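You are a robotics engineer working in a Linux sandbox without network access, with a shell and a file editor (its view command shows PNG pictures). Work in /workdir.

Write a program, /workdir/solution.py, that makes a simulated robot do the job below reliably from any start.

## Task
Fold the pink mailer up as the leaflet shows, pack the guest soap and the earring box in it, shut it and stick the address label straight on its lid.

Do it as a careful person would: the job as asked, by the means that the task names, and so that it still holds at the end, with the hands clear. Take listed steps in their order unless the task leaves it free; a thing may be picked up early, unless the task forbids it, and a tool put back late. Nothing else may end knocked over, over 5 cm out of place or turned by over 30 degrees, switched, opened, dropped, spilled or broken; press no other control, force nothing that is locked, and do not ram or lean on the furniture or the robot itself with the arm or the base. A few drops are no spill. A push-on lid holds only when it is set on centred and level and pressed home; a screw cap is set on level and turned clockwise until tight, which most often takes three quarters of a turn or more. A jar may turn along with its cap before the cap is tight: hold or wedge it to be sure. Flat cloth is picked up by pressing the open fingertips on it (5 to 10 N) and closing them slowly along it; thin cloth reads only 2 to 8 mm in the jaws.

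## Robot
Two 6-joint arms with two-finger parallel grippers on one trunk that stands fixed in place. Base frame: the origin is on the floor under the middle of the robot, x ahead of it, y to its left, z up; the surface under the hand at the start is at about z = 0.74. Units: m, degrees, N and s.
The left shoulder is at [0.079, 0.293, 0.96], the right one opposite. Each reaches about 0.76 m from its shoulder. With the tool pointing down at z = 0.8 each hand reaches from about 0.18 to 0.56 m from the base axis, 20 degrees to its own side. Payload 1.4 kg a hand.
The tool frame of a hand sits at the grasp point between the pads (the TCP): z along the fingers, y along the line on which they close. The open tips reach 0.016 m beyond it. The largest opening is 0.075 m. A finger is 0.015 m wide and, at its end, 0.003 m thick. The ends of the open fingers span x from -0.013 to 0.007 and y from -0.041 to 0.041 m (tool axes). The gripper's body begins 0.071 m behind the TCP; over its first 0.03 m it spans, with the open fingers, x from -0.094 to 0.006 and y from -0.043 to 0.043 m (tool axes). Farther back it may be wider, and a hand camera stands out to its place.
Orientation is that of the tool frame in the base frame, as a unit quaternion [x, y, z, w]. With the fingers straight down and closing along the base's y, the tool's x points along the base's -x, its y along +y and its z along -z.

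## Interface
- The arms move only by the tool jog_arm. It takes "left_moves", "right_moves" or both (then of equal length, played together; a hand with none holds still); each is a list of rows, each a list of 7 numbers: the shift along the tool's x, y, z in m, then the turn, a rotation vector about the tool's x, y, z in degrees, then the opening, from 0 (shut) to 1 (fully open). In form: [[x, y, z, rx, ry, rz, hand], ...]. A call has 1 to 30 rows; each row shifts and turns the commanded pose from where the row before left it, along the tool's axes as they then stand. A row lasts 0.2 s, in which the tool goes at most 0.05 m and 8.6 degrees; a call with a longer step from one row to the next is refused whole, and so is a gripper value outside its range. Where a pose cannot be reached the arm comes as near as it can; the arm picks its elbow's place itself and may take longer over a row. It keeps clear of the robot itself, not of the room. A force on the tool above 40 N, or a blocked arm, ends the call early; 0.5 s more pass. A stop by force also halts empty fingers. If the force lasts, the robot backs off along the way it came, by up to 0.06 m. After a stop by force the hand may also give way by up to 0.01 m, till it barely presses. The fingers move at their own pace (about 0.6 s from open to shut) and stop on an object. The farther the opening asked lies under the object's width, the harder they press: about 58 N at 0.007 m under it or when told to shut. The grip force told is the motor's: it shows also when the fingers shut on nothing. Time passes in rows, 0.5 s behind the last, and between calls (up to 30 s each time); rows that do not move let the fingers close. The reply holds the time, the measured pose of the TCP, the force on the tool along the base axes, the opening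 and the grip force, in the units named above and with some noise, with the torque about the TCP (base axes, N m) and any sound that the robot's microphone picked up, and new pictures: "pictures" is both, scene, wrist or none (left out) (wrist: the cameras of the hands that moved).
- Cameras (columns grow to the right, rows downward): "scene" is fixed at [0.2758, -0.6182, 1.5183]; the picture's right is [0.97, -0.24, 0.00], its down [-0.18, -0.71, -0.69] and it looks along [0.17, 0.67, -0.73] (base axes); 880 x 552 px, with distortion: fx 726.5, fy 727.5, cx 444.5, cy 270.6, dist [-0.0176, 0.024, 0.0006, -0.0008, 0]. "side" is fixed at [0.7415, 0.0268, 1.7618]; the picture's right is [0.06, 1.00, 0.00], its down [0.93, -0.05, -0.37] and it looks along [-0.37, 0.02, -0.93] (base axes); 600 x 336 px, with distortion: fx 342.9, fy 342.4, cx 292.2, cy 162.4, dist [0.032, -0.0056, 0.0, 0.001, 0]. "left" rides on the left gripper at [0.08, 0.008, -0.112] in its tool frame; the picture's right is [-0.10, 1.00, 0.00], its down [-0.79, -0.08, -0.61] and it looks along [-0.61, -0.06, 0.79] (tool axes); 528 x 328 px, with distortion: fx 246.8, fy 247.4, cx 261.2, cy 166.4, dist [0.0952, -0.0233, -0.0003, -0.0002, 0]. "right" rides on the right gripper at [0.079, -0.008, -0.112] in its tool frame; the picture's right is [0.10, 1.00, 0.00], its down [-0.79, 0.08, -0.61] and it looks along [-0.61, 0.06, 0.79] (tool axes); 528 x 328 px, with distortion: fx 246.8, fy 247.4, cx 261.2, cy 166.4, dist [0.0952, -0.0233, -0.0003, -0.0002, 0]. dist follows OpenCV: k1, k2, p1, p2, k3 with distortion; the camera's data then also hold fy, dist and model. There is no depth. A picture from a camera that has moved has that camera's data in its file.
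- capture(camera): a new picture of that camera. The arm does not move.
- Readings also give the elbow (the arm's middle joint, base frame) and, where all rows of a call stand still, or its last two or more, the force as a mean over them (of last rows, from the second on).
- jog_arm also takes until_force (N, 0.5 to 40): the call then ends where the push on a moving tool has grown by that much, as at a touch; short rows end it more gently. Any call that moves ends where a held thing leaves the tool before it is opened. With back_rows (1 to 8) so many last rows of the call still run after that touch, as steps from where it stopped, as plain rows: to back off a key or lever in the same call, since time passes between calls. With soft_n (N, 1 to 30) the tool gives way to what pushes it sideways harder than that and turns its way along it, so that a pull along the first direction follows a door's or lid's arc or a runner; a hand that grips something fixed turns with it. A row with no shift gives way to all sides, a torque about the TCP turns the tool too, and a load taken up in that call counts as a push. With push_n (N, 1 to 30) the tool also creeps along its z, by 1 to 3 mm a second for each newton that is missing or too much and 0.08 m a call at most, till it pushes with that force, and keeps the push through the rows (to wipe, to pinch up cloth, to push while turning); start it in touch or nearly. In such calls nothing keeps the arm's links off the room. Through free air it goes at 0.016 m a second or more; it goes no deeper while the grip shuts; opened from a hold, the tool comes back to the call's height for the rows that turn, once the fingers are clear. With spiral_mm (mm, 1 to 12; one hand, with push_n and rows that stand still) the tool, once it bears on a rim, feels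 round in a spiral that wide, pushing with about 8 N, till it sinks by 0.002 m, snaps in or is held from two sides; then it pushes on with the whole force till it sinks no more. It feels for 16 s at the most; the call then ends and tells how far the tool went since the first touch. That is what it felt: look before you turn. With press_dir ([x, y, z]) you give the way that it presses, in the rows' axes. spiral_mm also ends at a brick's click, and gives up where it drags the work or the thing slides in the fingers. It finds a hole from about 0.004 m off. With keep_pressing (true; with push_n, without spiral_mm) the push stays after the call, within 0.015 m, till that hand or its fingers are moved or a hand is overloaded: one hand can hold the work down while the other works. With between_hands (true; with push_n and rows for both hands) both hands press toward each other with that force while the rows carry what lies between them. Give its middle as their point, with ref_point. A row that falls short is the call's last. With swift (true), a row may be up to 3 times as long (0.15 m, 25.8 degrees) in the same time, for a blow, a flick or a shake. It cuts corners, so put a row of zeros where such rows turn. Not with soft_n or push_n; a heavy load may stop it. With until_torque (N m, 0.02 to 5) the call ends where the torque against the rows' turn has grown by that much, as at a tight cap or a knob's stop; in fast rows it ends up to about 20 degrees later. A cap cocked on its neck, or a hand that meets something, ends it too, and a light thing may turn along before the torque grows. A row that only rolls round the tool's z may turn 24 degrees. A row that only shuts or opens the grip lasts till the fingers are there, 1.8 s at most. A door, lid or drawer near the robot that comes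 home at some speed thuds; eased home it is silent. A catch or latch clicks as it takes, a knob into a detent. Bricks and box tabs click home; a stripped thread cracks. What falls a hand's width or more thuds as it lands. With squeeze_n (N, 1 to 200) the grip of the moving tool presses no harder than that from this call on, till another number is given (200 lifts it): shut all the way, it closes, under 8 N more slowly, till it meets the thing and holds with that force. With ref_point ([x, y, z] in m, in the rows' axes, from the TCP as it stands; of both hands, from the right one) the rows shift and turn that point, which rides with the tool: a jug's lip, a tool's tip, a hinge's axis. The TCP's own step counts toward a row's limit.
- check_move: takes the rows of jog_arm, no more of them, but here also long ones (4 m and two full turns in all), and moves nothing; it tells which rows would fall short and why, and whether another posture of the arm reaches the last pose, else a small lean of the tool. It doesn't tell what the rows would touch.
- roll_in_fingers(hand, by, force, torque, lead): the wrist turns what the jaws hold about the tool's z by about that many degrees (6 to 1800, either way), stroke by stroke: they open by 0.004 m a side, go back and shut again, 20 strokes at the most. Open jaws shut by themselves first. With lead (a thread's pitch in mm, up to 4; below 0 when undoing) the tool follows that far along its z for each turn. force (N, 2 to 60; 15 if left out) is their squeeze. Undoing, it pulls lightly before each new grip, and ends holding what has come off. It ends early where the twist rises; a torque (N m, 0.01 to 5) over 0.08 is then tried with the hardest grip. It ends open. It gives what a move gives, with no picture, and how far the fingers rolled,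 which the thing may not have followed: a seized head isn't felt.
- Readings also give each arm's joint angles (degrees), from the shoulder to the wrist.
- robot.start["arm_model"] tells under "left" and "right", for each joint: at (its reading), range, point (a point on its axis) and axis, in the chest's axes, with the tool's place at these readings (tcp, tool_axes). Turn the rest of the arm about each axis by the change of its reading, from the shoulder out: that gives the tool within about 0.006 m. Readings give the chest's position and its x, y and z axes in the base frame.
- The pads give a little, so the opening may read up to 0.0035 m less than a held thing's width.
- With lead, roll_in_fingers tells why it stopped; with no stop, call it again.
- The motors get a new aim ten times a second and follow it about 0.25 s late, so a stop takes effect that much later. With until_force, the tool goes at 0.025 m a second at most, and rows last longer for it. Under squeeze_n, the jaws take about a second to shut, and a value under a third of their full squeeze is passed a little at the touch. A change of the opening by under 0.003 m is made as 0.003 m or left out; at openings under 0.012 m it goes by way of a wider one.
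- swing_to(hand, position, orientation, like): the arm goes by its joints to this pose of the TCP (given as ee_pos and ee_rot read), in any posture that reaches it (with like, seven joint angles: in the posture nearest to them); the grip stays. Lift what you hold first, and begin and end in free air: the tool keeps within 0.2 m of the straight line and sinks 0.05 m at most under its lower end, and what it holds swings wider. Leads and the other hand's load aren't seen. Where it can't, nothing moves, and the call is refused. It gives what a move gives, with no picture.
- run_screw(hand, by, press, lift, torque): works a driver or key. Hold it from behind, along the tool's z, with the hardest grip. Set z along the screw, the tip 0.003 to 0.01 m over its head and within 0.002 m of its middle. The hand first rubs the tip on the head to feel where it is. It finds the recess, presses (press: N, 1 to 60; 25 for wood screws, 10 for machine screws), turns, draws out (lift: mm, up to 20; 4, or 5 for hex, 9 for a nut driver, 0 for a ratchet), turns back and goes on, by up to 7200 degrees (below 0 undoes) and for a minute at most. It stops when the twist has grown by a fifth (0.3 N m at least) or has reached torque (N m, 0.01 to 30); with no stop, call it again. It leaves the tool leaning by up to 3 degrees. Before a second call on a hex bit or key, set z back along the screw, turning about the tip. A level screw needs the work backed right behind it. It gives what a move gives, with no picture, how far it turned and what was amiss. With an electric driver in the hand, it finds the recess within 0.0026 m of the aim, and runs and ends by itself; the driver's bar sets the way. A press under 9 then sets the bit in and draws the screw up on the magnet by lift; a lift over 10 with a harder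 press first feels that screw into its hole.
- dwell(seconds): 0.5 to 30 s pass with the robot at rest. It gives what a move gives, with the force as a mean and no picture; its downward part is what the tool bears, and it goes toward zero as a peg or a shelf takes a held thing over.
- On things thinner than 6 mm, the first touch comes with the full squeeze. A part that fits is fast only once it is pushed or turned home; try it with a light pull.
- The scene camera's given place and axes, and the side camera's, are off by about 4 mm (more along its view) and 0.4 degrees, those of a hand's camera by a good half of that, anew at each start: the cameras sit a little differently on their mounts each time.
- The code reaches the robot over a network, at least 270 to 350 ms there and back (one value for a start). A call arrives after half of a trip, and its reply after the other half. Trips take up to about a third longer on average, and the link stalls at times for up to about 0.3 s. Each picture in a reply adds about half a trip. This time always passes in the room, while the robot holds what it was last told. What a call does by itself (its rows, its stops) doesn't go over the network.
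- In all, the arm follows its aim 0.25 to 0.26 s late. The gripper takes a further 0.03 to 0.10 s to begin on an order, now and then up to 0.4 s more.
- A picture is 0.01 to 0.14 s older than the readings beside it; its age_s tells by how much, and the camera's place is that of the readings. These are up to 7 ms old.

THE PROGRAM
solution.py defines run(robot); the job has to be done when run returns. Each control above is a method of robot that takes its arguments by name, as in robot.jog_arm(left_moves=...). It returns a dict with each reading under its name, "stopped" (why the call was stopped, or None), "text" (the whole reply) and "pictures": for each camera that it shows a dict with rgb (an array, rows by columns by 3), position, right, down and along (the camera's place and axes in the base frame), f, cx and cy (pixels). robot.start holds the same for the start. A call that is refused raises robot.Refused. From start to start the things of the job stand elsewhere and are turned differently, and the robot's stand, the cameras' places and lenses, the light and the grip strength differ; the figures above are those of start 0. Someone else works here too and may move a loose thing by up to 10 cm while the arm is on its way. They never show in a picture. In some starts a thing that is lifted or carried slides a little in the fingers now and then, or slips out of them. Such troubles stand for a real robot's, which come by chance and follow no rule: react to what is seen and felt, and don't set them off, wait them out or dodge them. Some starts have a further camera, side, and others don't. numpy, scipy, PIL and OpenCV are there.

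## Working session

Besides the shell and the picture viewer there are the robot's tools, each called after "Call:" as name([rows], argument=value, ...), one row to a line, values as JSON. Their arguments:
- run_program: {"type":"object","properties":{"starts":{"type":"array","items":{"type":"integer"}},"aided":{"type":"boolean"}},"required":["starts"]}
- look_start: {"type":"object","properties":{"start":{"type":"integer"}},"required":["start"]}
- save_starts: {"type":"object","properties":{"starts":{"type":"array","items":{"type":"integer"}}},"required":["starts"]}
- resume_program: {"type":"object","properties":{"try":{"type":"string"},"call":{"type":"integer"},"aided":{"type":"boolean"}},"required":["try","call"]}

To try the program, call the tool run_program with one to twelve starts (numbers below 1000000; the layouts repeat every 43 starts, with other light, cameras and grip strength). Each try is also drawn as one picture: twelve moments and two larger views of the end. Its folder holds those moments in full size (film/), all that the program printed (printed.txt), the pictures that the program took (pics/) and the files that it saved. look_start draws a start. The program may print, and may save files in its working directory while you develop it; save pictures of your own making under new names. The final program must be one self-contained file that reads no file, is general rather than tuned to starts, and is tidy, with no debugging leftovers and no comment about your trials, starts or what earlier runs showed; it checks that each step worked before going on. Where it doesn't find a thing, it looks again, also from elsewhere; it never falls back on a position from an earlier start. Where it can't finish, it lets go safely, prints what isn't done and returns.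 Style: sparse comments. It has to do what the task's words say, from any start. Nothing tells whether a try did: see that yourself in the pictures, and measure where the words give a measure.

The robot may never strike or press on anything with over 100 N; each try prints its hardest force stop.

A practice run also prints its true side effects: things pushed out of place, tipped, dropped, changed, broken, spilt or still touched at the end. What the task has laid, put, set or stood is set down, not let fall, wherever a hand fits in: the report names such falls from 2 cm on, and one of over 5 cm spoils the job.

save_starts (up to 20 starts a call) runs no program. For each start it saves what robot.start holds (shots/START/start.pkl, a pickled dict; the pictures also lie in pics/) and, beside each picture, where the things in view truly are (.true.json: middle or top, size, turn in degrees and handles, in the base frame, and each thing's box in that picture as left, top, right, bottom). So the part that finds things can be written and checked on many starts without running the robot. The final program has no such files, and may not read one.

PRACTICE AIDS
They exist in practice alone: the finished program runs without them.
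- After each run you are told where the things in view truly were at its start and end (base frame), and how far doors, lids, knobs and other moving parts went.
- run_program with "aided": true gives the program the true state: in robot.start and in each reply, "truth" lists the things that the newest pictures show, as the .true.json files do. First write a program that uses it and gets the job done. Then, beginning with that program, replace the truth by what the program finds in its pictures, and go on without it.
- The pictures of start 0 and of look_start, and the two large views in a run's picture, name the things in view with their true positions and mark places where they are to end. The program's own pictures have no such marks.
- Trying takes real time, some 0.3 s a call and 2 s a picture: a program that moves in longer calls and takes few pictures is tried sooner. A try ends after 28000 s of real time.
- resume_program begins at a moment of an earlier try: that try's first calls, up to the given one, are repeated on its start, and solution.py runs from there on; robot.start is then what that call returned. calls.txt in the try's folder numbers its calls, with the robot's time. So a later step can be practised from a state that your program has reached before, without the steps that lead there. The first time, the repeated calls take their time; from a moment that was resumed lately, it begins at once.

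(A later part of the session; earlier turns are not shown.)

```bash
cd /workdir && cat dev/core.py
```

```text
import re

import cv2
import numpy as np
from scipy.ndimage import map_coordinates
from scipy.spatial.transform import Rotation

# Lengths are in mm and angles in degrees. The mailer's frame has its origin on the table under
# the middle of the base, X to the right and Y toward the lid.
HANDS = ("left", "right")
OTHER = {"left": "right", "right": "left"}
SIDE = {"left": -1, "right": 1}
TABLE = 740.0
X, Y, Z = np.eye(3)
OPEN = 75.0
CARD = 3.0


class Trouble(Exception):
    pass


class Unreachable(Trouble):
    pass


class Blocked(Trouble):
    pass


def vec(*v):
    return np.array(v, float)


def unit(v):
    return np.asarray(v, float) / np.linalg.norm(v)


def sin(a):
    return np.sin(np.radians(a))


def cos(a):
    return np.cos(np.radians(a))


def wrap(a, period=360.0):
    return (a + period / 2) % period - period / 2


def rot(v):
    return cv2.Rodrigues(np.radians(np.asarray(v, float)))[0]


def rotvec(R):
    return np.degrees(cv2.Rodrigues(R)[0].ravel())


def pose(p=(0, 0, 0), R=None):
    T = np.eye(4)
    T[:3, 3] = p
    if R is not None:
        T[:3, :3] = R
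    return T


def inv(T):
    return pose(-T[:3, :3].T @ T[:3, 3], T[:3, :3].T)


def at(T, P):
    return np.asarray(P, float) @ T[:3, :3].T + T[:3, 3]


def about(point, v):
    R = rot(v)
    return pose(point - R @ point, R)


def nudge(x):
    return pose(x[:3], rot(x[3:]))


def offset(T):
    return np.r_[T[:3, 3], rotvec(T[:3, :3])]


def blend(A, B, s):
    R = A[:3, :3] @ rot(s * rotvec(A[:3, :3].T @ B[:3, :3]))
    return pose(A[:3, 3] + s * (B[:3, 3] - A[:3, 3]), R)


def flat_pose(x, y, yaw):
    return pose((x, y, TABLE), rot((0, 0, yaw)))


def yaw_of(T):
    return np.degrees(np.arctan2(T[1, 0], T[0, 0]))


def carried(T):
    """Turns a small shift and turn in T's frame into the same motion in T's parent frame."""
    R = T[:3, :3]
    A = np.zeros((6, 6))
    A[:3, :3] = A[3:, 3:] = R
    A[:3, 3:] = np.cross(T[:3, 3], R.T).T * np.pi / 180
    return A


# ---------------------------------------------------------------- the blank

def make_panels():
    def mirrored(half):
        return half + [(-x, y) for x, y in half[::-1] if x]

    def strip(a, b, ya, yb):
        return [(a, -ya), (b, -yb), (b, yb), (a, ya)]

    panels = {
        "base": (None, None, None, strip(-93.3, 93.3, 51.5, 51.5)),
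        "front": ("base", (0, -51.5), -X, mirrored(
            [(0, -102), (7, -105), (10, -112), (90, -112), (90, -51.5)])),
        "back": ("base", (0, 51.5), X, mirrored([(90, 51.5), (90, 112.4)])),
        "lid": ("back", (0, 112.4), X, mirrored([(82.1, 112.4), (82.1, 212.1)])),
        "tuck": ("lid", (0, 212.1), X, mirrored([(79, 212.1), (79, 250), (74, 262), (62, 267)])),
    }
    ear = [(90, 54), (135, 54), (139, 58), (139, 94), (114, 109), (90, 110)]
    wing = [(82.1, 113), (100, 118), (120, 133), (135, 158), (135, 188), (82.1, 205)]
    for hand, s in SIDE.items():
        for name, parent, x, shape in (
                ("front ear", "front", 90, [(a, -b) for a, b in ear[::-1]]),
                ("back ear", "back", 90, ear),
                ("wing", "lid", 82.1, wing),
                ("wall", "base", 93.3, strip(93.3, 154.3, 52, 52)),
                ("top", hand + " wall", 154.3, strip(154.3, 161.1, 50, 50)),
                ("inner", hand + " top", 161.1, strip(161.1, 221, 48, 46))):
            panels[f"{hand} {name}"] = (parent, (s * x, 0), -s * Y, [(s * a, b) for a, b in shape[::s]])
    return panels


PANELS = make_panels()


def panel_poses(angles):
    T = {}
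    for name, (parent, point, axis, _) in PANELS.items():
        if parent is None:
            T[name] = np.eye(4)
        else:
            T[name] = T[parent] @ about(vec(*point, CARD / 2), axis * angles.get(name, 0.0))
    return T


def panel_rim(shape, step=4.0, trim=3.0):
    P = np.c_[shape, np.full(len(shape), CARD)]
    rim = []
    for a, b in zip(P, np.roll(P, -1, 0)):
        t = unit(b - a)
        rim += [(a + t * s, t, np.cross(t, Z)) for s in np.arange(trim, np.linalg.norm(b - a) - trim + 1, step)]
    return np.array(rim)


def blank_outline():
    shapes = [np.array(panel[3], np.float32) for panel in PANELS.values()]
    rim, owner = [], []
    for name, panel in PANELS.items():
        for point in panel_rim(panel[3]):
            if all(cv2.pointPolygonTest(s, tuple((point[0] + 5 * point[2])[:2]), False) < 0 for s in shapes):
                rim.append(point)
                owner.append(name)
    return np.array(rim), np.array(owner)


OUTLINE, OWNER = blank_outline()

# Silhouette of an open finger (tool frame): its outer edge, then the far edge of its inner face.
FINGER_EDGES = ([(7, 55.3, -38), (7, 49.3, -24), (7, 43.9, -10), (7, 41.7, 4), (7, 40.5, 10)],
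                [(-7.8, 37.5, 12), (-18.2, 37.5, 0), (-27, 37.5, -14), (-37.5, 37.5, -30)])
FINGER_END = (5.4, 38.7, 16)
TIP = vec(-1, 0, 16)


# ---------------------------------------------------------------- pictures

class View:
    def __init__(self, picture):
        self.rgb = np.ascontiguousarray(picture["rgb"])
        axes = np.stack([picture["right"], picture["down"], picture["along"]], 1)
        self.T = pose(1000 * np.asarray(picture["position"]), Rotation.from_matrix(axes).as_matrix())
        self.focal = vec(picture["f"], picture.get("fy", picture["f"]))
        self.centre = vec(picture["cx"], picture["cy"])
        self.dist = list(picture.get("dist", [0.0] * 5))
        self.log = np.log(cv2.GaussianBlur(self.rgb.astype(np.float32), (0, 0), 0.7) + 12)
        self.light = self.log.mean(2)
        self.pink = self.log[..., 2] - self.log[..., 1]
        self.dark = np.percentile(self.light, 80) - 0.65

    def pixels(self, P):
        """Projects points given in the camera's frame."""
        z = np.maximum(P[..., 2], 1e-3)
        x, y = P[..., 0] / z, P[..., 1] / z
        k1, k2, p1, p2, k3 = self.dist
        r2 = np.minimum(x * x + y * y, 2.2)
        g = 1 + r2 * (k1 + r2 * (k2 + r2 * k3))
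        u = np.stack([x * g + 2 * p1 * x * y + p2 * (r2 + 2 * x * x),
                      y * g + 2 * p2 * x * y + p1 * (r2 + 2 * y * y)], -1)
        return np.clip(u * self.focal + self.centre, -1e4, 1e4)

    def project(self, P):
        return self.pixels(at(inv(self.T), P))

    def sample(self, image, u):
        return map_coordinates(image, [u[..., 1], u[..., 0]], order=1, cval=np.nan)

    def from_above(self, image, grid):
        u = self.project(grid).astype(np.float32)
        return cv2.remap(image, u[..., 0], u[..., 1], cv2.INTER_LINEAR, borderValue=(np.nan,) * 4)

    def edges(self, T, rim, reach, fingers=False):
        """Seeks the edge across each rim point (place, tangent, outward). T leads to the camera's frame."""
        Q = at(T, rim[:, 0])
        u = self.pixels(Q)
        n = (self.pixels(at(T, rim[:, 0] + rim[:, 1])) - u)[:, ::-1] * (1, -1)
        n *= np.sign(((self.pixels(at(T, rim[:, 0] + rim[:, 2])) - u) * n).sum(1))[:, None]
        n /= np.linalg.norm(n, axis=1)[:, None] + 1e-9
        s = np.arange(-reach - 2, reach + 2.01, 0.5)
        line = u[:, None] + n[:, None] * s[:, None]
        light = self.sample(self.light, line)
        if fingers:
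            level = np.exp(light)
            drop = (level[:, 8:] - level[:, :-8]) / 250 * (light[:, :-8] < self.dark)
        else:
            pink = self.sample(self.pink, line)
            drop = (pink[:, :-8] - pink[:, 8:]) * (np.minimum(light[:, :-8], light[:, 8:]) > self.dark)
        drop = np.nan_to_num(drop)
        peak = drop.max(1)
        near = abs(np.arange(drop.shape[1]) - drop.argmax(1)[:, None]) < 7
        w = np.clip(drop - 0.6 * peak[:, None], 0, None) * near
        miss = w @ s[4:-4] / (w.sum(1) + 1e-9)
        slope = np.stack([((self.pixels(at(nudge(e * 0.05), Q)) - u) * n).sum(1) / 0.05 for e in np.eye(6)], 1)
        return miss, slope, (peak > 0.17) & (abs(miss) < reach - 0.6)

    def fit(self, T, rim, reaches, spread, fingers=False):
        """Refines T. Returns it, its information matrix in the camera's frame and the points that agree."""
        prior = np.diag(1 / np.asarray(spread, float) ** 2) if np.ndim(spread) == 1 else spread
        T0 = T
        for reach in reaches:
            miss, slope, found = self.edges(T, rim, reach, fingers)
            gone = offset(T @ inv(T0))
            x = np.zeros(6)
            for _ in range(6):
                w = found / (1 + ((miss - slope @ x) / max(reach / 5, 0.5)) ** 2) / max(reach / 4, 1) ** 2
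                info = slope.T @ (slope * w[:, None])
                x = np.linalg.solve(info + prior, slope.T @ (w * miss) - prior @ gone)
            T = nudge(x) @ T
        return T, info, found & (abs(miss - slope @ x) < 1.2)


def finger_rim():
    rim = []
    for edge, outward in zip(FINGER_EDGES, (Y, -Y)):
        edge = np.array(edge, float)
        for a, b in zip(edge[:-1], edge[1:]):
            rim += [(a + s * (b - a), unit(b - a), outward) for s in (0.2, 0.5, 0.8)]
    rim = np.array(rim + [(FINGER_END, Y, Z)] * 3)
    return np.concatenate([rim, rim * (1, -1, 1)])


FINGERS = finger_rim()


# ---------------------------------------------------------------- arms

class Arm:
    JOINTS = [0, 1, 3, 4, 5, 6]
    STIFFNESS = vec(270, 400, 300, 17, 14, 9)

    def __init__(self, model, chest):
        pick = lambda key: np.array(model[key], float)[self.JOINTS]
        self.home, self.limits = pick("at"), pick("range")
        self.points = at(chest, 1000 * pick("point"))
        self.axes = np.array([chest[:3, :3] @ unit(a) for a in pick("axis")])
        axes = Rotation.from_matrix(np.array(model["tool_axes"]).T).as_matrix()
        self.tool = chest @ pose(1000 * np.array(model["tcp"]), axes)
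        self.error = np.zeros(6)
        self.mount = np.eye(4)

    def chain(self, q):
        T, points, axes = np.eye(4), [], []
        for p, a, turn in zip(self.points, self.axes, q - self.home):
            points.append(at(T, p))
            axes.append(T[:3, :3] @ a)
            T = T @ about(p, a * turn)
        return T @ self.tool, np.array(points), np.array(axes)

    def forward(self, q):
        return self.chain(q)[0]

    def guess(self, T):
        wrist = at(T, (-43, 0, -167))[:2] - self.points[0, :2]
        heading = np.degrees(np.arctan2(wrist[1], wrist[0]))
        roll = wrap(np.degrees(np.arctan2(-T[1, 0], -T[0, 0])) - heading)
        sense = np.sign(self.axes[0, 2])
        return vec(sense * heading, 35, 80, 50, 90, -sense * np.clip(roll, -110, 110))

    def solve(self, T, near=None):
        for q in ([] if near is None else [near]) + [self.guess(T)]:
            for _ in range(30):
                C, points, axes = self.chain(q)
                e = np.r_[T[:3, 3] - C[:3, 3], 3 * rotvec(T[:3, :3] @ C[:3, :3].T)]
                if e @ e < 0.003:
                    return q
                J = np.c_[np.radians(np.cross(axes, C[:3, 3] - points)), 3 * axes].T
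                dq = np.linalg.solve(J.T @ J + 0.002 * np.eye(6), J.T @ e)
                q = np.clip(q + dq * min(1, 25 / abs(dq).max()), self.limits[:, 0] - 6, self.limits[:, 1] + 6)
        raise Unreachable("a pose is out of reach")

    def joints_for(self, T, near=None, margin=0.5):
        """The joint readings at which the tool truly is at T."""
        q = self.solve(T, near) - self.error
        if (q < self.limits[:, 0] + margin).any() or (q > self.limits[:, 1] - margin).any():
            raise Unreachable("a pose lies beyond a joint's range")
        return q

    def strain(self, q, force, tip):
        """How far the soft joints' aim has to lead for the tool's tip to push with that force."""
        T, points, axes = self.chain(q + self.error)
        return np.degrees(np.cross(axes, at(T, tip) - points) @ force / 1000 / self.STIFFNESS)

    def truly(self, q, reading):
        return self.forward(q + self.error) @ inv(self.forward(q)) @ reading


class Calibration:
    """Finds each arm's joint errors and camera seat from its pictures of the blank and of its own fingers."""

    def __init__(self, arms):
        self.arms = arms
        self.seat = {h: (np.diag([1 / 2.3 ** 2] * 3 + [1 / 0.3 ** 2] * 3), np.zeros(6)) for h in HANDS}
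        self.sights, self.places, self.priors = [], [], []

    def new_place(self, M, spread):
        self.places.append(M)
        self.priors.append((M, 1 / np.asarray(spread, float) ** 2))

    def add_fingers(self, hand, view, reading):
        T0 = inv(view.T) @ reading
        T, info, good = view.fit(T0, FINGERS, (9, 5, 3), [2.3] * 3 + [0.3] * 3, fingers=True)
        if good.sum() > 20:
            H, b = self.seat[hand]
            self.seat[hand] = (H + info / 8, b + info / 8 @ offset(T0 @ inv(T)))

    def add(self, hand, q, given, T, info):
        floor = carried(pose((0, 0, 130)))
        floor = floor @ np.diag([0.6 ** 2] * 3 + [0.2 ** 2] * 3) @ floor.T
        weight = np.linalg.inv(np.linalg.inv(info / 6 + 1e-6 * np.eye(6)) + floor)
        self.sights.append((hand, q, given, T, weight, len(self.places) - 1))

    def solve(self):
        size = 25 + 3 * len(self.places)
        for turn_no in range(4):
            H, b = np.zeros((size, size)), np.zeros(size)
            for k, hand in enumerate(HANDS):
                arm, (seat, pull) = self.arms[hand], self.seat[hand]
                joints, mount = slice(12 * k, 12 * k + 6), slice(12 * k + 6, 12 * k + 12)
                H[joints, joints] = np.diag(1 / vec(1, 2, 2.5, 3, 3, 3) ** 2)
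                b[joints] = -H[joints, joints] @ arm.error
                H[mount, mount] = seat
                b[mount] = pull - seat @ offset(arm.mount)
            H[24, 24] = 1 / 1.5 ** 2
            b[24] = (TABLE - self.places[0][2, 3]) * H[24, 24]
            for i, (M, (M0, weight)) in enumerate(zip(self.places, self.priors)):
                place = slice(25 + 3 * i, 28 + 3 * i)
                H[place, place] = np.diag(weight)
                b[place] = weight * offset(inv(M) @ M0)[[0, 1, 5]]
            self.misfit = []
            for hand, q, given, T, weight, i in self.sights:
                arm, k = self.arms[hand], HANDS.index(hand)
                C = arm.truly(q, given) @ arm.mount
                _, points, axes = arm.chain(q + arm.error)
                local = carried(inv(C))
                J = np.zeros((6, size))
                J[:, 12 * k:12 * k + 6] = local @ np.c_[np.radians(np.cross(points, axes)), axes].T
                J[:, 12 * k + 6:12 * k + 12] = np.eye(6)
                J[:, [25 + 3 * i, 26 + 3 * i, 27 + 3 * i, 24]] = -carried(inv(C) @ self.places[i])[:, [0, 1, 5, 2]]
                e = offset(inv(C) @ self.places[i] @ inv(T))
                self.misfit.append(e @ weight @ e)
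                if turn_no > 1:
                    weight = weight / (1 + self.misfit[-1] / 25)
                H += J.T @ weight @ J
                b += J.T @ weight @ e
            x = np.linalg.solve(H, b)
            for k, hand in enumerate(HANDS):
                self.arms[hand].error = self.arms[hand].error + x[12 * k:12 * k + 6]
                self.arms[hand].mount = self.arms[hand].mount @ nudge(x[12 * k + 6:12 * k + 12])
            for i, (dx, dy, turn) in enumerate(x[25:].reshape(-1, 3)):
                self.places[i] = self.places[i] @ nudge(vec(dx, dy, x[24], 0, 0, turn))
        self.covariance = np.linalg.inv(H)
        return self.places[-1]


def table_grid(centre, half, cell, height):
    x = np.arange(-half, half + cell / 2, cell)
    gx, gy = np.meshgrid(centre[0] + x, centre[1] + x)
    return np.stack([gx, gy, np.full_like(gx, TABLE + height)], -1)


def card_evidence(view, grid):
    """Per cell of the grid: +1 on pink card, -1 on anything else that is lit, 0 where hidden or unseen."""
    red = view.log[..., 0] - view.log[..., 1]
    card = (view.pink > -0.07) & (red > 0.13)
    image = np.where(view.light > view.dark, np.where(card, 1, -1), 0).astype(np.float32)
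    return np.nan_to_num(view.from_above(image, grid))


def match_blank(evidence, grid, yaws):
    cell = grid[0, 1, 0] - grid[0, 0, 0]
    half = int(300 / cell)
    padded = np.pad(evidence, half).astype(np.float32)
    best = (-np.inf,)
    for yaw in yaws:
        mask = np.zeros((2 * half + 1,) * 2, np.uint8)
        R = rot((0, 0, yaw))[:2, :2]
        for panel in PANELS.values():
            corners = np.array(panel[3]) @ R.T / cell + half
            cv2.fillPoly(mask, [np.round(16 * corners).astype(np.int32)], 1, shift=4)
        ring = cv2.dilate(mask, np.ones((int(40 / cell) | 1,) * 2, np.uint8))
        score = cv2.matchTemplate(padded, 2.0 * mask.astype(np.float32) - ring, cv2.TM_CCORR) / ring.sum()
        j, i = np.unravel_index(score.argmax(), score.shape)
        if score[j, i] > best[0]:
            best = (score[j, i], flat_pose(*grid[j, i, :2], yaw))
    return best


# ---------------------------------------------------------------- moving

def facing(point, body):
    """Tool axes with the fingers along point and the gripper's body, opposite its camera, toward body."""
    z = unit(point)
    x = unit(z * (z @ body) - body)
    return np.c_[x, np.cross(z, x), z]


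def leaning(*tilts):
    """The fingers' direction: down, tilted by each (direction, angle)."""
    return unit(sum((np.asarray(d) * sin(a) / cos(a) for d, a in tilts), -Z))


def finger_tip(R, side, gap, x=-1.0):
    """The end of the inner face of the finger that lies toward side."""
    return vec(x, np.sign(R[:, 1] @ side) * gap / 2, 16)


def placed(M, p, R, tip=TIP):
    return M @ pose(np.asarray(p, float) - R @ tip, R)


class Rig:
    def __init__(self, robot):
        self.robot = robot
        self.reply = robot.start
        axes = Rotation.from_matrix(np.array(self.reply["chest axes"]).T).as_matrix()
        chest = pose(1000 * np.array(self.reply["chest position"]), axes)
        self.arms = {h: Arm(self.reply["arm_model"][h], chest) for h in HANDS}
        self.aim = {h: self.reading(h) for h in HANDS}
        self.gap = {h: OPEN for h in HANDS}
        self.adrift = set()

    def reading(self, hand):
        return pose(1000 * np.array(self.reply[hand + "_ee_pos"]),
                    Rotation.from_quat(self.reply[hand + "_ee_rot"]).as_matrix())

    def joints(self, hand):
        return np.array(self.reply[hand + "_joint angles"], float)[Arm.JOINTS]

    def width(self, hand):
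        return 1000 * self.reply[hand + "_width"]

    def tool(self, hand):
        return self.arms[hand].truly(self.joints(hand), self.reading(hand))

    def command(self, hand, T, force=(0, 0, 0), tip=TIP):
        arm = self.arms[hand]
        q = arm.joints_for(T, self.joints(hand))
        return arm.forward(q + arm.strain(q, force, tip))

    def reaches(self, hand, *poses):
        try:
            return all(self.arms[hand].joints_for(T, margin=3) is not None for T in poses)
        except Unreachable:
            return False

    def eased(self, hand, T, most=40):
        """T, with the fingers leaning away from the shoulder as far as is needed to reach it."""
        tip = at(T, TIP)
        outward = unit((tip - self.arms[hand].points[0]) * (1, 1, 0))
        for lean in range(0, most + 1, 4):
            leant = about(tip, np.cross(outward, Z) * lean) @ T
            if self.reaches(hand, leant):
                return leant
        raise Unreachable("a place is out of reach")

    def play(self, paths, gaps=None, rest=0, pictures="none", **options):
        """Runs rows of commanded poses. Returns False if a held thing left the fingers on the way."""
        gaps = gaps or {}
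        paths = {h: list(paths.get(h) or [self.aim[h]]) for h in HANDS if h in paths or h in gaps}
        count = max(len(p) for p in [*paths.values(), *map(np.atleast_1d, gaps.values())]) + rest
        pad = lambda items: list(items) + [items[-1]] * (count - len(items))
        paths = {h: pad(p) for h, p in paths.items()}
        gaps = {h: pad(np.atleast_1d(gaps.get(h, self.gap[h]))) for h in paths}
        done, kept = 0, True
        while done < count:
            part, rows = {}, {}
            for h, path in paths.items():
                part[h] = [self.aim[h]]
                for T in path[done:done + 30]:
                    d = offset(inv(part[h][-1]) @ T)
                    share = min(1, 49 / (np.linalg.norm(d[:3]) + 1e-9), 8.5 / (np.linalg.norm(d[3:]) + 1e-9))
                    part[h].append(part[h][-1] @ nudge(share * d))
                steps = [offset(inv(a) @ b) / (1000, 1000, 1000, 1, 1, 1) for a, b in zip(part[h], part[h][1:])]
                rows[h + "_moves"] = [[*map(float, s), float(np.clip(g / OPEN, 0, 1))]
                                      for s, g in zip(steps, gaps[h][done:])]
            row = min(count - done, 30)
            self.reply = self.robot.jog_arm(**rows, pictures=pictures if done + row == count else "none", **options)
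            why = self.reply["stopped"] or "".join(str(v) for k, v in self.reply.items() if "out of reach" in k)
            named = re.search(r"row (\d+)", why)
            row = min(row, int(named.group(1))) if named else row
            done += row
            for h in paths:
                self.gap[h] = gaps[h][done - 1]
                self.aim[h] = self.reading(h) if why else part[h][row]
            if why:
                self.adrift |= set(HANDS)
                kept = False
                if "left the tool" not in why:
                    raise Blocked(why)
        return kept

    def settle(self):
        """After a stop the commanded pose is known only roughly; a swing in free air sets it anew."""
        for hand in sorted(self.adrift):
            T = self.aim[hand]
            try:
                self.reply = self.robot.swing_to(
                    hand=hand, position=list(T[:3, 3] / 1000), like=list(self.reply[hand + "_joint angles"]),
                    orientation=list(Rotation.from_matrix(T[:3, :3]).as_quat()))
            except self.robot.Refused:
                continue
            self.adrift.discard(hand)

    def line(self, hand, commands, step=35.0, turn=8.0, start=None):
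        path, last = [], self.aim[hand] if start is None else start
        for T in commands:
            d = offset(inv(last) @ T)
            n = max(1, int(np.ceil(max(np.linalg.norm(d[:3]) / step, np.linalg.norm(d[3:]) / turn) - 1e-6)))
            path += [blend(last, T, (i + 1) / n) for i in range(n)]
            last = T
        return path

    def route(self, hand, poses, step=35.0, turn=8.0, start=None):
        return self.line(hand, [self.command(hand, T) for T in poses], step, turn, start)

    def move(self, hand, poses, gap=None, step=35.0, **options):
        return self.play({hand: self.route(hand, poses, step)}, None if gap is None else {hand: gap}, **options)

    def swing(self, hand, T, start=None):
        """Rows to T on which the tool goes straight and the wrist rolls the way that its range allows."""
        arm = self.arms[hand]
        start = self.aim[hand] if start is None else start
        a, b = arm.solve(start, self.joints(hand)), arm.joints_for(T)
        end = arm.forward(b)
        for n in range(1, 80):
            d = offset(inv(start) @ end)
            if n < max(np.linalg.norm(d[:3]) / 45, np.linalg.norm(d[3:]) / 8.3):
                continue
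            path = [start] + [arm.forward(a + (b - a) * (i + 1) / n) for i in range(n)]
            for i, P in enumerate(path[1:]):
                P[2, 3] = max(P[2, 3], start[2, 3] + (end[2, 3] - start[2, 3]) * (i + 1) / n - 3)
            steps = np.array([offset(inv(p) @ q) for p, q in zip(path, path[1:])])
            if np.linalg.norm(steps[:, :3], axis=1).max() < 48 and np.linalg.norm(steps[:, 3:], axis=1).max() < 8.5:
                return path[1:]
        raise Unreachable("no way to a pose")

    def travel(self, hand, poses, height, step=30.0):
        """Rows up to a clear height, across, and down through the poses."""
        rise = height - at(self.tool(hand), TIP)[2]
        path = self.route(hand, [self.eased(hand, pose(Z * rise) @ self.tool(hand))], step) if rise > 8 else []
        above = self.eased(hand, pose(Z * max(0, height - at(poses[0], TIP)[2])) @ poses[0])
        path += self.swing(hand, above, path[-1] if path else None)
        rest = poses[1:] if np.allclose(above, poses[0]) else poses
        return path + self.route(hand, rest, step, start=path[-1])

    def view(self, camera):
        picture = self.reply.get("pictures", {}).get(camera)
        return View(picture if picture is not None else self.robot.capture(camera=camera)["pictures"][camera])

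    def camera(self, hand, view):
        return self.arms[hand].truly(self.joints(hand), view.T) @ self.arms[hand].mount
```

```bash
cd /workdir && cat dev/job.py
```

```text
from core import *


def flat_rim(angles):
    T = panel_poses(angles)
    return OUTLINE[[T[name][2, 2] > 0.9999 for name in OWNER]]


class Stroke:
    """Rows for one hand, laid out in the mailer's frame as the path of one fingertip."""

    def __init__(self, rig, hand, R, side=(0, 0, 0), gap=0.0):
        self.rig, self.hand = rig, hand
        self.finger = np.sign(np.round(R[:, 1] @ side, 3))
        self.p, self.R, self.gap, self.force = None, R, gap, np.zeros(3)
        self.path, self.gaps, self.forces = [], [], []
        self.floor = 0.0

    def tip(self, R, gap):
        return vec(np.clip(-1 - 30 * R[2, 0], -5, 4.5), self.finger * gap / 2, 16)

    def pose(self, p, R, gap):
        return placed(self.rig.M, p + self.floor * Z, R, self.tip(R, gap))

    def add(self, rows):
        self.path += rows
        self.gaps += [self.gap] * len(rows)
        self.forces += [self.force] * len(rows)
        return self

    def arrive(self, p, height=90, step=25.0):
        self.p = np.asarray(p, float)
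        return self.add(self.rig.travel(self.hand, [self.pose(p, self.R, self.gap)], TABLE + height, step))

    def to(self, p=None, R=None, gap=None, force=(0, 0, 0), step=12.0, rows=1):
        p = self.p if p is None else np.asarray(p, float)
        R, gap = self.R if R is None else R, self.gap if gap is None else gap
        p0, R0, gap0, force0, turn = self.p, self.R, self.gap, self.force, rotvec(R @ self.R.T)
        sizes = np.linalg.norm(p - p0) / step, np.linalg.norm(turn) / 7, abs(gap - gap0) / 20, rows
        arm = self.rig.arms[self.hand]
        bend = arm.joints_for(self.pose(p, R, gap)) - arm.joints_for(self.pose(p0, R0, gap0))
        count = int(np.ceil(max(*sizes, abs(bend[:4]).max() / max(4, step / 3)) - 1e-6))
        for s in np.arange(1, count + 1) / count:
            self.p, self.R = p0 + s * (p - p0), rot(s * turn) @ R0
            self.gap, self.force = gap0 + s * (gap - gap0), force0 + s * (force - force0)
            T = self.rig.command(self.hand, self.pose(self.p, self.R, self.gap),
                                 self.rig.M[:3, :3] @ self.force, self.tip(self.R, self.gap))
            self.add(self.rig.line(self.hand, [T], 45, 8.4, self.path[-1] if self.path else None))
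        return self

    def reached(self):
        return at(inv(self.rig.M) @ self.rig.tool(self.hand), self.tip(self.R, self.gap)) - self.floor * Z

    def touched(self, height):
        """Takes heights from here on from the surface that the fingertip presses on."""
        error = self.reached()[2] - height
        self.floor, self.p = self.floor + error, self.p - error * Z

    def stay(self):
        """Goes on from where the fingertip now is."""
        self.p = self.reached() * (1, 1, 0) + self.p * Z

    def by(self, d, **how):
        return self.to(self.p + d, **how)

    def wait(self, rows):
        return self.to(force=self.force, rows=rows)


class Crease:
    """A crease of the flat blank, and the upright plane in which its flap is folded."""

    def __init__(self, origin, inward, length):
        self.origin, self.inward, self.length = vec(*origin, 0), inward, length

    def point(self, u, z):
        return self.origin + u * self.inward + z * Z

    def along(self, angle):
        return Z * sin(angle) - self.inward * cos(angle)

    def arc(self, angle, radius):
        return self.origin + Z * CARD / 2 + radius * self.along(angle)

    def tilted(self, R, tilt):
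        return rot(np.cross(self.inward, Z) * tilt) @ R


def upright(body, lean):
    return facing(leaning((body, lean)), body)


class Job(Rig):
    def __init__(self, robot):
        super().__init__(robot)
        self.calibration = Calibration(self.arms)
        self.angles = {}
        self.M = None

    def find_blank(self):
        view = self.view("scene")
        grid = table_grid((430, 0), 400, 8, CARD)
        _, M = match_blank(card_evidence(view, grid), grid, range(0, 360, 6))
        T, _, _ = view.fit(inv(view.T) @ M, OUTLINE, (12, 7, 4, 3), [30] * 3 + [2] * 3)
        M = view.T @ T
        ray = M[:3, 3] - view.T[:3, 3]
        self.M = flat_pose(*(M[:3, 3] + ray * (TABLE - M[2, 3]) / ray[2] / 2)[:2], yaw_of(M))
        self.calibration.new_place(self.M, (7, 7, 0.6))

    def sight(self, hand, rough=False):
        """Adds a hand's picture of the flat parts of the blank to the calibration."""
        view = self.view(hand)
        given = view.T
        if self.width(hand) > OPEN - 1:
            self.calibration.add_fingers(hand, view, self.reading(hand))
        view.T, M, rim = self.camera(hand, view), self.M, flat_rim(self.angles)
        if rough:
            grid = table_grid(M[:2, 3], 330, 5, CARD)
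            _, M = match_blank(card_evidence(view, grid), grid, yaw_of(M) + np.arange(-12, 13, 3))
        reaches = (22, 14, 8, 5, 3, 3) if rough else (12, 7, 4, 3)
        T, info, good = view.fit(inv(view.T) @ M, rim, reaches, [25] * 3 + [5] * 3)
        if good.sum() > 40:
            self.calibration.add(hand, self.joints(hand), given, T, info)

    def calibrate(self):
        for k, (p, lean, body) in enumerate((
                ((170, -40, 170), [], (-0.8, 0.6)),
                ((175, 40, 110), [(-X, 15)], (-1, -0.4)),
                ((120, -110, 110), [(-X, 30)], (0, 1)),
                ((175, -20, 100), [(Y, 30)], (-1, 0.1)))):
            paths = {}
            for h, s in SIDE.items():
                flip = vec(s, 1, 1)
                R = facing(leaning(*lean) * flip, vec(*body, 0) * flip)
                paths[h] = self.travel(h, [self.eased(h, placed(flat_pose(*self.M[:2, 3], -90), p * flip, R))], TABLE + 100)
            self.play(paths, rest=1, pictures="wrist")
            for h in HANDS:
                self.sight(h, rough=k == 0)
            self.M = self.calibration.solve()

    def locate(self):
        pass

    def run(self, *strokes, **options):
        paths = {s.hand: s.path for s in strokes}
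        gaps = {s.hand: [self.gap[s.hand]] + s.gaps for s in strokes}
        for s in strokes:
            s.path, s.gaps, s.forces = [], [], []
        return self.play(paths, gaps, **options)

    def pin(self, hand, p, force=9, height=90, lean=25, tilt=8, heading=0):
        """Shut fingers, leaning away from the other hand, that press on the card."""
        inward = -SIDE[hand] * X
        R = facing(leaning((inward, lean), (Y, tilt)), inward * cos(heading) + Y * sin(heading))
        R = self.M[:3, :3].T @ self.eased(hand, placed(self.M, (*p, CARD), R))[:3, :3]
        stroke = Stroke(self, hand, R).arrive((*p, 14), height)
        return stroke.to((*p, CARD), step=6).to(force=-Z * force, rows=2)

    def aside(self, hand, height=100):
        s, square = SIDE[hand], inv(self.M) @ flat_pose(*self.M[:2, 3], -90)
        T = self.eased(hand, placed(self.M @ square, (s * 210, -40, 140), upright(unit((-s, 1, 0)), 10)))
        return Stroke(self, hand, self.M[:3, :3].T @ T[:3, :3], gap=OPEN).arrive(at(square, (s * 210, -40, 140)), height)

    def clear(self):
        for hand in HANDS:
            rise = TABLE + 110 - at(self.tool(hand), TIP)[2]
            if rise > 8:
                self.move(hand, [self.eased(hand, pose(Z * rise) @ self.tool(hand))])
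        self.run(*map(self.aside, HANDS), pictures="wrist")
        self.settle()

    def stance(self, hand, crease, body, lean, *keys):
        """Tool axes for work on a crease: leaning along it no more than it takes to reach the keys (u, z, tilt)."""
        for lean in range(lean, 40, 3):
            R = upright(body, lean)
            if self.reaches(hand, *(placed(self.M, crease.point(u, z), crease.tilted(R, tilt)) for u, z, tilt in keys)):
                return R
        raise Unreachable("a flap is out of reach")

    def catch(self, hand, crease, R, pin, push=6):
        """Sets one fingertip on the table and lets it slide up against a flat flap's cut edge."""
        length = crease.length
        stroke = Stroke(self, hand, crease.tilted(R, 4), -crease.inward, OPEN)
        stroke.arrive(crease.point(-length - 6, 10), 70).to(crease.point(-length - 6, -2), force=-7 * Z, step=5)
        self.run(stroke.wait(1))
        stroke.touched(0)
        stroke.to(crease.point(-length, 0), force=push * crease.inward - 7 * Z, rows=2)
        stroke.to(force=push * crease.inward - Z, rows=5)
        self.brace(pin, stroke)
        return stroke

    def brace(self, pin, stroke, share=0.6):
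        """Lets the pinning hand lean against the stroke's push, row by row."""
        for force in stroke.forces[len(pin.path):]:
            pin.to(force=pin.force * Z - share * force * (1, 1, 0), rows=1, step=200)

    def carry(self, stroke, pin, crease, R, keys):
        """Takes a caught flap through the keys: angle, radius less its length, thrust along it, push across it."""
        for angle, short, thrust, push in keys:
            force = push * crease.along(angle + 90) - thrust * crease.along(angle)
            tilt, gap = np.interp(angle, (60, 120), (4, 20)), np.interp(angle, (45, 100), (OPEN, 25))
            stroke.to(crease.arc(angle, crease.length - short) - Z, crease.tilted(R, tilt), gap, force, step=18)
        self.brace(pin, stroke)

    def let_up(self, stroke, pin, crease):
        for angle in range(155, 60, -20):
            stroke.to(crease.arc(angle, crease.length - 8), step=20)
        stroke.to(crease.arc(70, crease.length + 25), step=20)
        self.brace(pin, stroke)
        self.run(stroke, pin, pictures="wrist")

    def fold_back_ear(self, hand, thrust=10):
        s = SIDE[hand]
        crease = Crease((s * 90, 76), -s * X, 49)
        R = self.stance(hand, crease, Y, 3, (30, 50, 0), (60, 5, 20))
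        pin = self.pin(OTHER[hand], (-s * 55, 80), 18, lean=28)
        self.run(pin, self.aside(hand), pictures="wrist")
        self.locate()
        pin.stay()
        stroke = self.catch(hand, crease, R, pin)
        self.carry(stroke, pin, crease, R, ((8, 0, 0.8 * thrust, 1), (20, 0, thrust, 1), (35, 0, thrust, 1), (50, 0, 0.8 * thrust, 2)))
        self.run(stroke, pin, pictures="wrist")
        self.carry(stroke, pin, crease, R, ((68, 0, 5, 2), (88, 4, 3, 2), (108, 9, 1, 2), (130, 10, 0, 2), (150, 10, 0, 2), (172, 10, 0, 6)))
        self.run(stroke, pin, pictures="wrist")
        self.let_up(stroke, pin, crease)

    def fold_front(self, hand, thrust=18):
        s = SIDE[hand]
        crease, R = Crease((s * 50, -51.5), Y, 60.5), upright(-s * X, 8)
        pin = self.pin(OTHER[hand], (-s * 0, 72), 22, lean=32, tilt=-10, heading=60)
        self.run(pin, self.aside(hand), pictures="wrist")
        self.locate()
        pin.stay()
        stroke = self.catch(hand, crease, R, pin)
        self.carry(stroke, pin, crease, R, ((8, 0, 8, 1), (18, 0, 11, 0), (28, 0, 12, 0)))
        self.run(stroke, pin, pictures="wrist")
        for keys in (((29, 0, thrust, 2), (30, 0, thrust, 3)), ((45, 0, 0.8 * thrust, 4), (60, 0, 0.6 * thrust, 4)),
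                     ((75, 1, 8, 5), (90, 4, 6, 5)), ((105, 8, 4, 5), (120, 9, 2, 5)), ((135, 9, 0, 5), (150, 9, 0, 5)),
                     ((162, 9, 0, 6), (172, 9, 0, 10))):
            self.carry(stroke, pin, crease, upright(-s * X, 8 + keys[0][0] / 16), keys)
            self.run(stroke, pin, pictures="wrist")
        self.let_up(stroke, pin, crease)

    def lift_side(self, hand, thrust=6):
        s = SIDE[hand]
        crease = Crease((s * 157.7, 24), -s * X, 63.3)
        R = self.stance(hand, crease, Y, 0, (20, 60, 0))
        pin = self.pin(OTHER[hand], (-s * 50, 20), 15)
        self.run(pin, self.aside(hand), pictures="wrist")
        self.locate()
        pin.stay()
        stroke = self.catch(hand, crease, R, pin)
        self.carry(stroke, pin, crease, R, [(angle, 0, thrust * (1 - angle / 150), 1) for angle in (8, 18, 30, 44, 58, 70)])
        self.run(stroke, pin, pictures="wrist")
        stroke.to(crease.arc(70, crease.length + 20), rows=2)
        self.brace(pin, stroke)
        self.run(stroke, pin, pictures="wrist")

    def fold_front_ear(self, hand):
        s = SIDE[hand]
        self.run(self.pin(OTHER[hand], (-s * 72, 15), 10, lean=25), self.aside(hand), pictures="wrist")
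        self.locate()
        lean = max(0.0, 58 * cos(self.angles.get("front", 88)))
        key = lambda x, y, z, tilt, gap: ((s * x, y, z), rot(X * tilt) @ upright(-s * X, 28), gap)
        way = [key(126, -85 - lean, 16, 18, 0), key(134, -56, 16, 18, 0), key(130, -36, 17, 18, 0),
               key(118, -22, 22, 14, 42 + lean), key(97, -16, 26, 6, 42 + lean / 2), key(75, -22, 28, 0, 35),
               key(62, -34, 28, 0, 22)]
        stroke = Stroke(self, hand, way[0][1], Y).arrive(way[0][0])
        for k in way[1:]:
            stroke.to(*k)
        self.run(stroke.to(*key(58, -48, 28, 0, 4)).wait(1), pictures="wrist")
        for p, R, gap in way[:2:-1]:
            stroke.to(p, R, gap + 3, step=18)
        self.run(stroke.by(Z * 65, step=30), pictures="wrist")

    def raise_back(self, hand):
        """Takes a back ear by its faces, turns it about the back wall's crease and holds it down on the base."""
        s = SIDE[hand]
        pin = self.pin(OTHER[hand], (-s * 35, -10), 25, lean=30, tilt=14)
        self.run(pin, self.aside(hand), pictures="wrist")
        self.locate()
        pin.stay()
        grip = lambda angle: at(panel_poses({"back": angle})["back"], (s * 88.5, 51.5 + 36, 1.5 + 31))
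        stroke = Stroke(self, hand, upright(Y, 14), gap=40).arrive(grip(0), 110)
        self.run(stroke.to(gap=0).wait(1), squeeze_n=25, pictures="wrist")
        for angle in range(15, 91, 15):
            force = 5 * unit(grip(angle + 1) - grip(angle))
            stroke.to(grip(angle), upright(Y, 14 + 0.31 * angle), force=force, step=6)
            self.brace(pin, stroke)
            self.run(stroke, pin, pictures="wrist" if angle % 30 == 0 else "none")
        self.run(stroke.to(force=-Z * 10, rows=2), pin.to(force=-Z * 20, rows=2), pictures="wrist")
        self.run(self.aside(OTHER[hand]), pictures="wrist")
        return stroke

    def roll_side(self, hand):
        s = SIDE[hand]
        crease, R = Crease((s * 93.3, -12), -s * X, 61), upright(Y, 25)
        stroke = Stroke(self, hand, crease.tilted(R, 42), crease.inward).arrive(crease.point(-140, 8), 70)
        self.run(stroke, pictures="wrist")
        for u, z, tilt, gap in ((-118, 9, 42, 0), (-100, 20, 42, 0), (-82, 38, 42, 30), (-62, 57, 42, 58),
                                (-35, 74, 42, 66), (-5, 82, 42, 66), (20, 80, 42, 62), (36, 72, 42, 54)):
            stroke.to(crease.point(u, z), crease.tilted(R, tilt), gap)
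        self.run(stroke, pictures="wrist")
        for u, z, tilt, gap in ((42, 55, 24, 49), (36, 38, 8, 39), (25, 29, 0, 27)):
            stroke.to(crease.point(u, z), crease.tilted(R, tilt), gap)
        self.run(stroke, pictures="wrist")
        self.run(stroke.to(crease.point(4, 27), gap=0, rows=4).wait(2), pictures="wrist", squeeze_n=30)
        self.run(stroke.to(crease.point(17, 27), gap=27).by(Z * 60, step=25), pictures="wrist")

    def slide(self, way, force=7):
        """Two fingertips press on the blank and take it through the places in way."""
        moves = [inv(self.M) @ M for M in way]
        across = self.M[:3, :3].T @ rot(-Z * yaw_of(moves[-1]) / 2) @ -Y
        strokes = []
        for hand, s in SIDE.items():
            p = s * 88 * across + Z * CARD
            tips = [at(M, p) for M in way]
            far = max(tips, key=lambda t: np.linalg.norm((t - self.arms[hand].points[0])[:2]))
            R = facing(leaning((-s * across, 22)), -s * across)
            R = self.M[:3, :3].T @ self.eased(hand, pose(far + Z * 30, self.M[:3, :3] @ R))[:3, :3]
            strokes.append(Stroke(self, hand, R).arrive(p + Z * 12).to(p - Z * 3, force=-3 * Z, step=6).wait(1))
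        self.run(*strokes)
        for stroke in strokes:
            stroke.touched(CARD)
            p, R = stroke.p * (1, 1, 0) + Z * CARD, stroke.R
            for T in moves:
                lead = 0.5 * force * unit(at(T, p) - stroke.p * (1, 1, 0) - Z * CARD + 1e-6)
                stroke.to(at(T, p), rot(Z * yaw_of(T) / 2) @ R, force=lead - force * Z, step=40)
        self.run(*strokes)
        for _ in range(2):
            lags = [(stroke.p - stroke.reached()) * (1, 1, 0) for stroke in strokes]
            if max(map(np.linalg.norm, lags)) > 6:
                self.run(*(stroke.to(force=stroke.force + np.clip(0.3 * lag, -3, 3), rows=2)
                           for stroke, lag in zip(strokes, lags)))
        for stroke in strokes:
            stroke.to(stroke.reached() * (1, 1, 0) + Z * CARD, force=-force * Z, rows=2).to(rows=2).by(Z * 30, step=15)
        self.run(*strokes)
        self.M = way[-1]

    def bring(self, goal):
        for _ in range(6):
            turn = wrap(yaw_of(goal) - yaw_of(self.M))
            shift = goal[:3, 3] - self.M[:3, 3]
            if abs(turn) < 7 and np.linalg.norm(shift[:2]) < 20:
                return
            parts = max(1, np.ceil(abs(turn) / 68))
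            count = int(max(abs(turn) / parts / 5, np.linalg.norm(shift) / 12, 2))
            self.slide([pose(self.M[:3, 3] + s * shift, rot(Z * s * turn / parts) @ self.M[:3, :3])
                        for s in np.arange(1, count + 1) / count])
            self.run(*map(self.aside, HANDS), pictures="wrist")
            self.locate()
```

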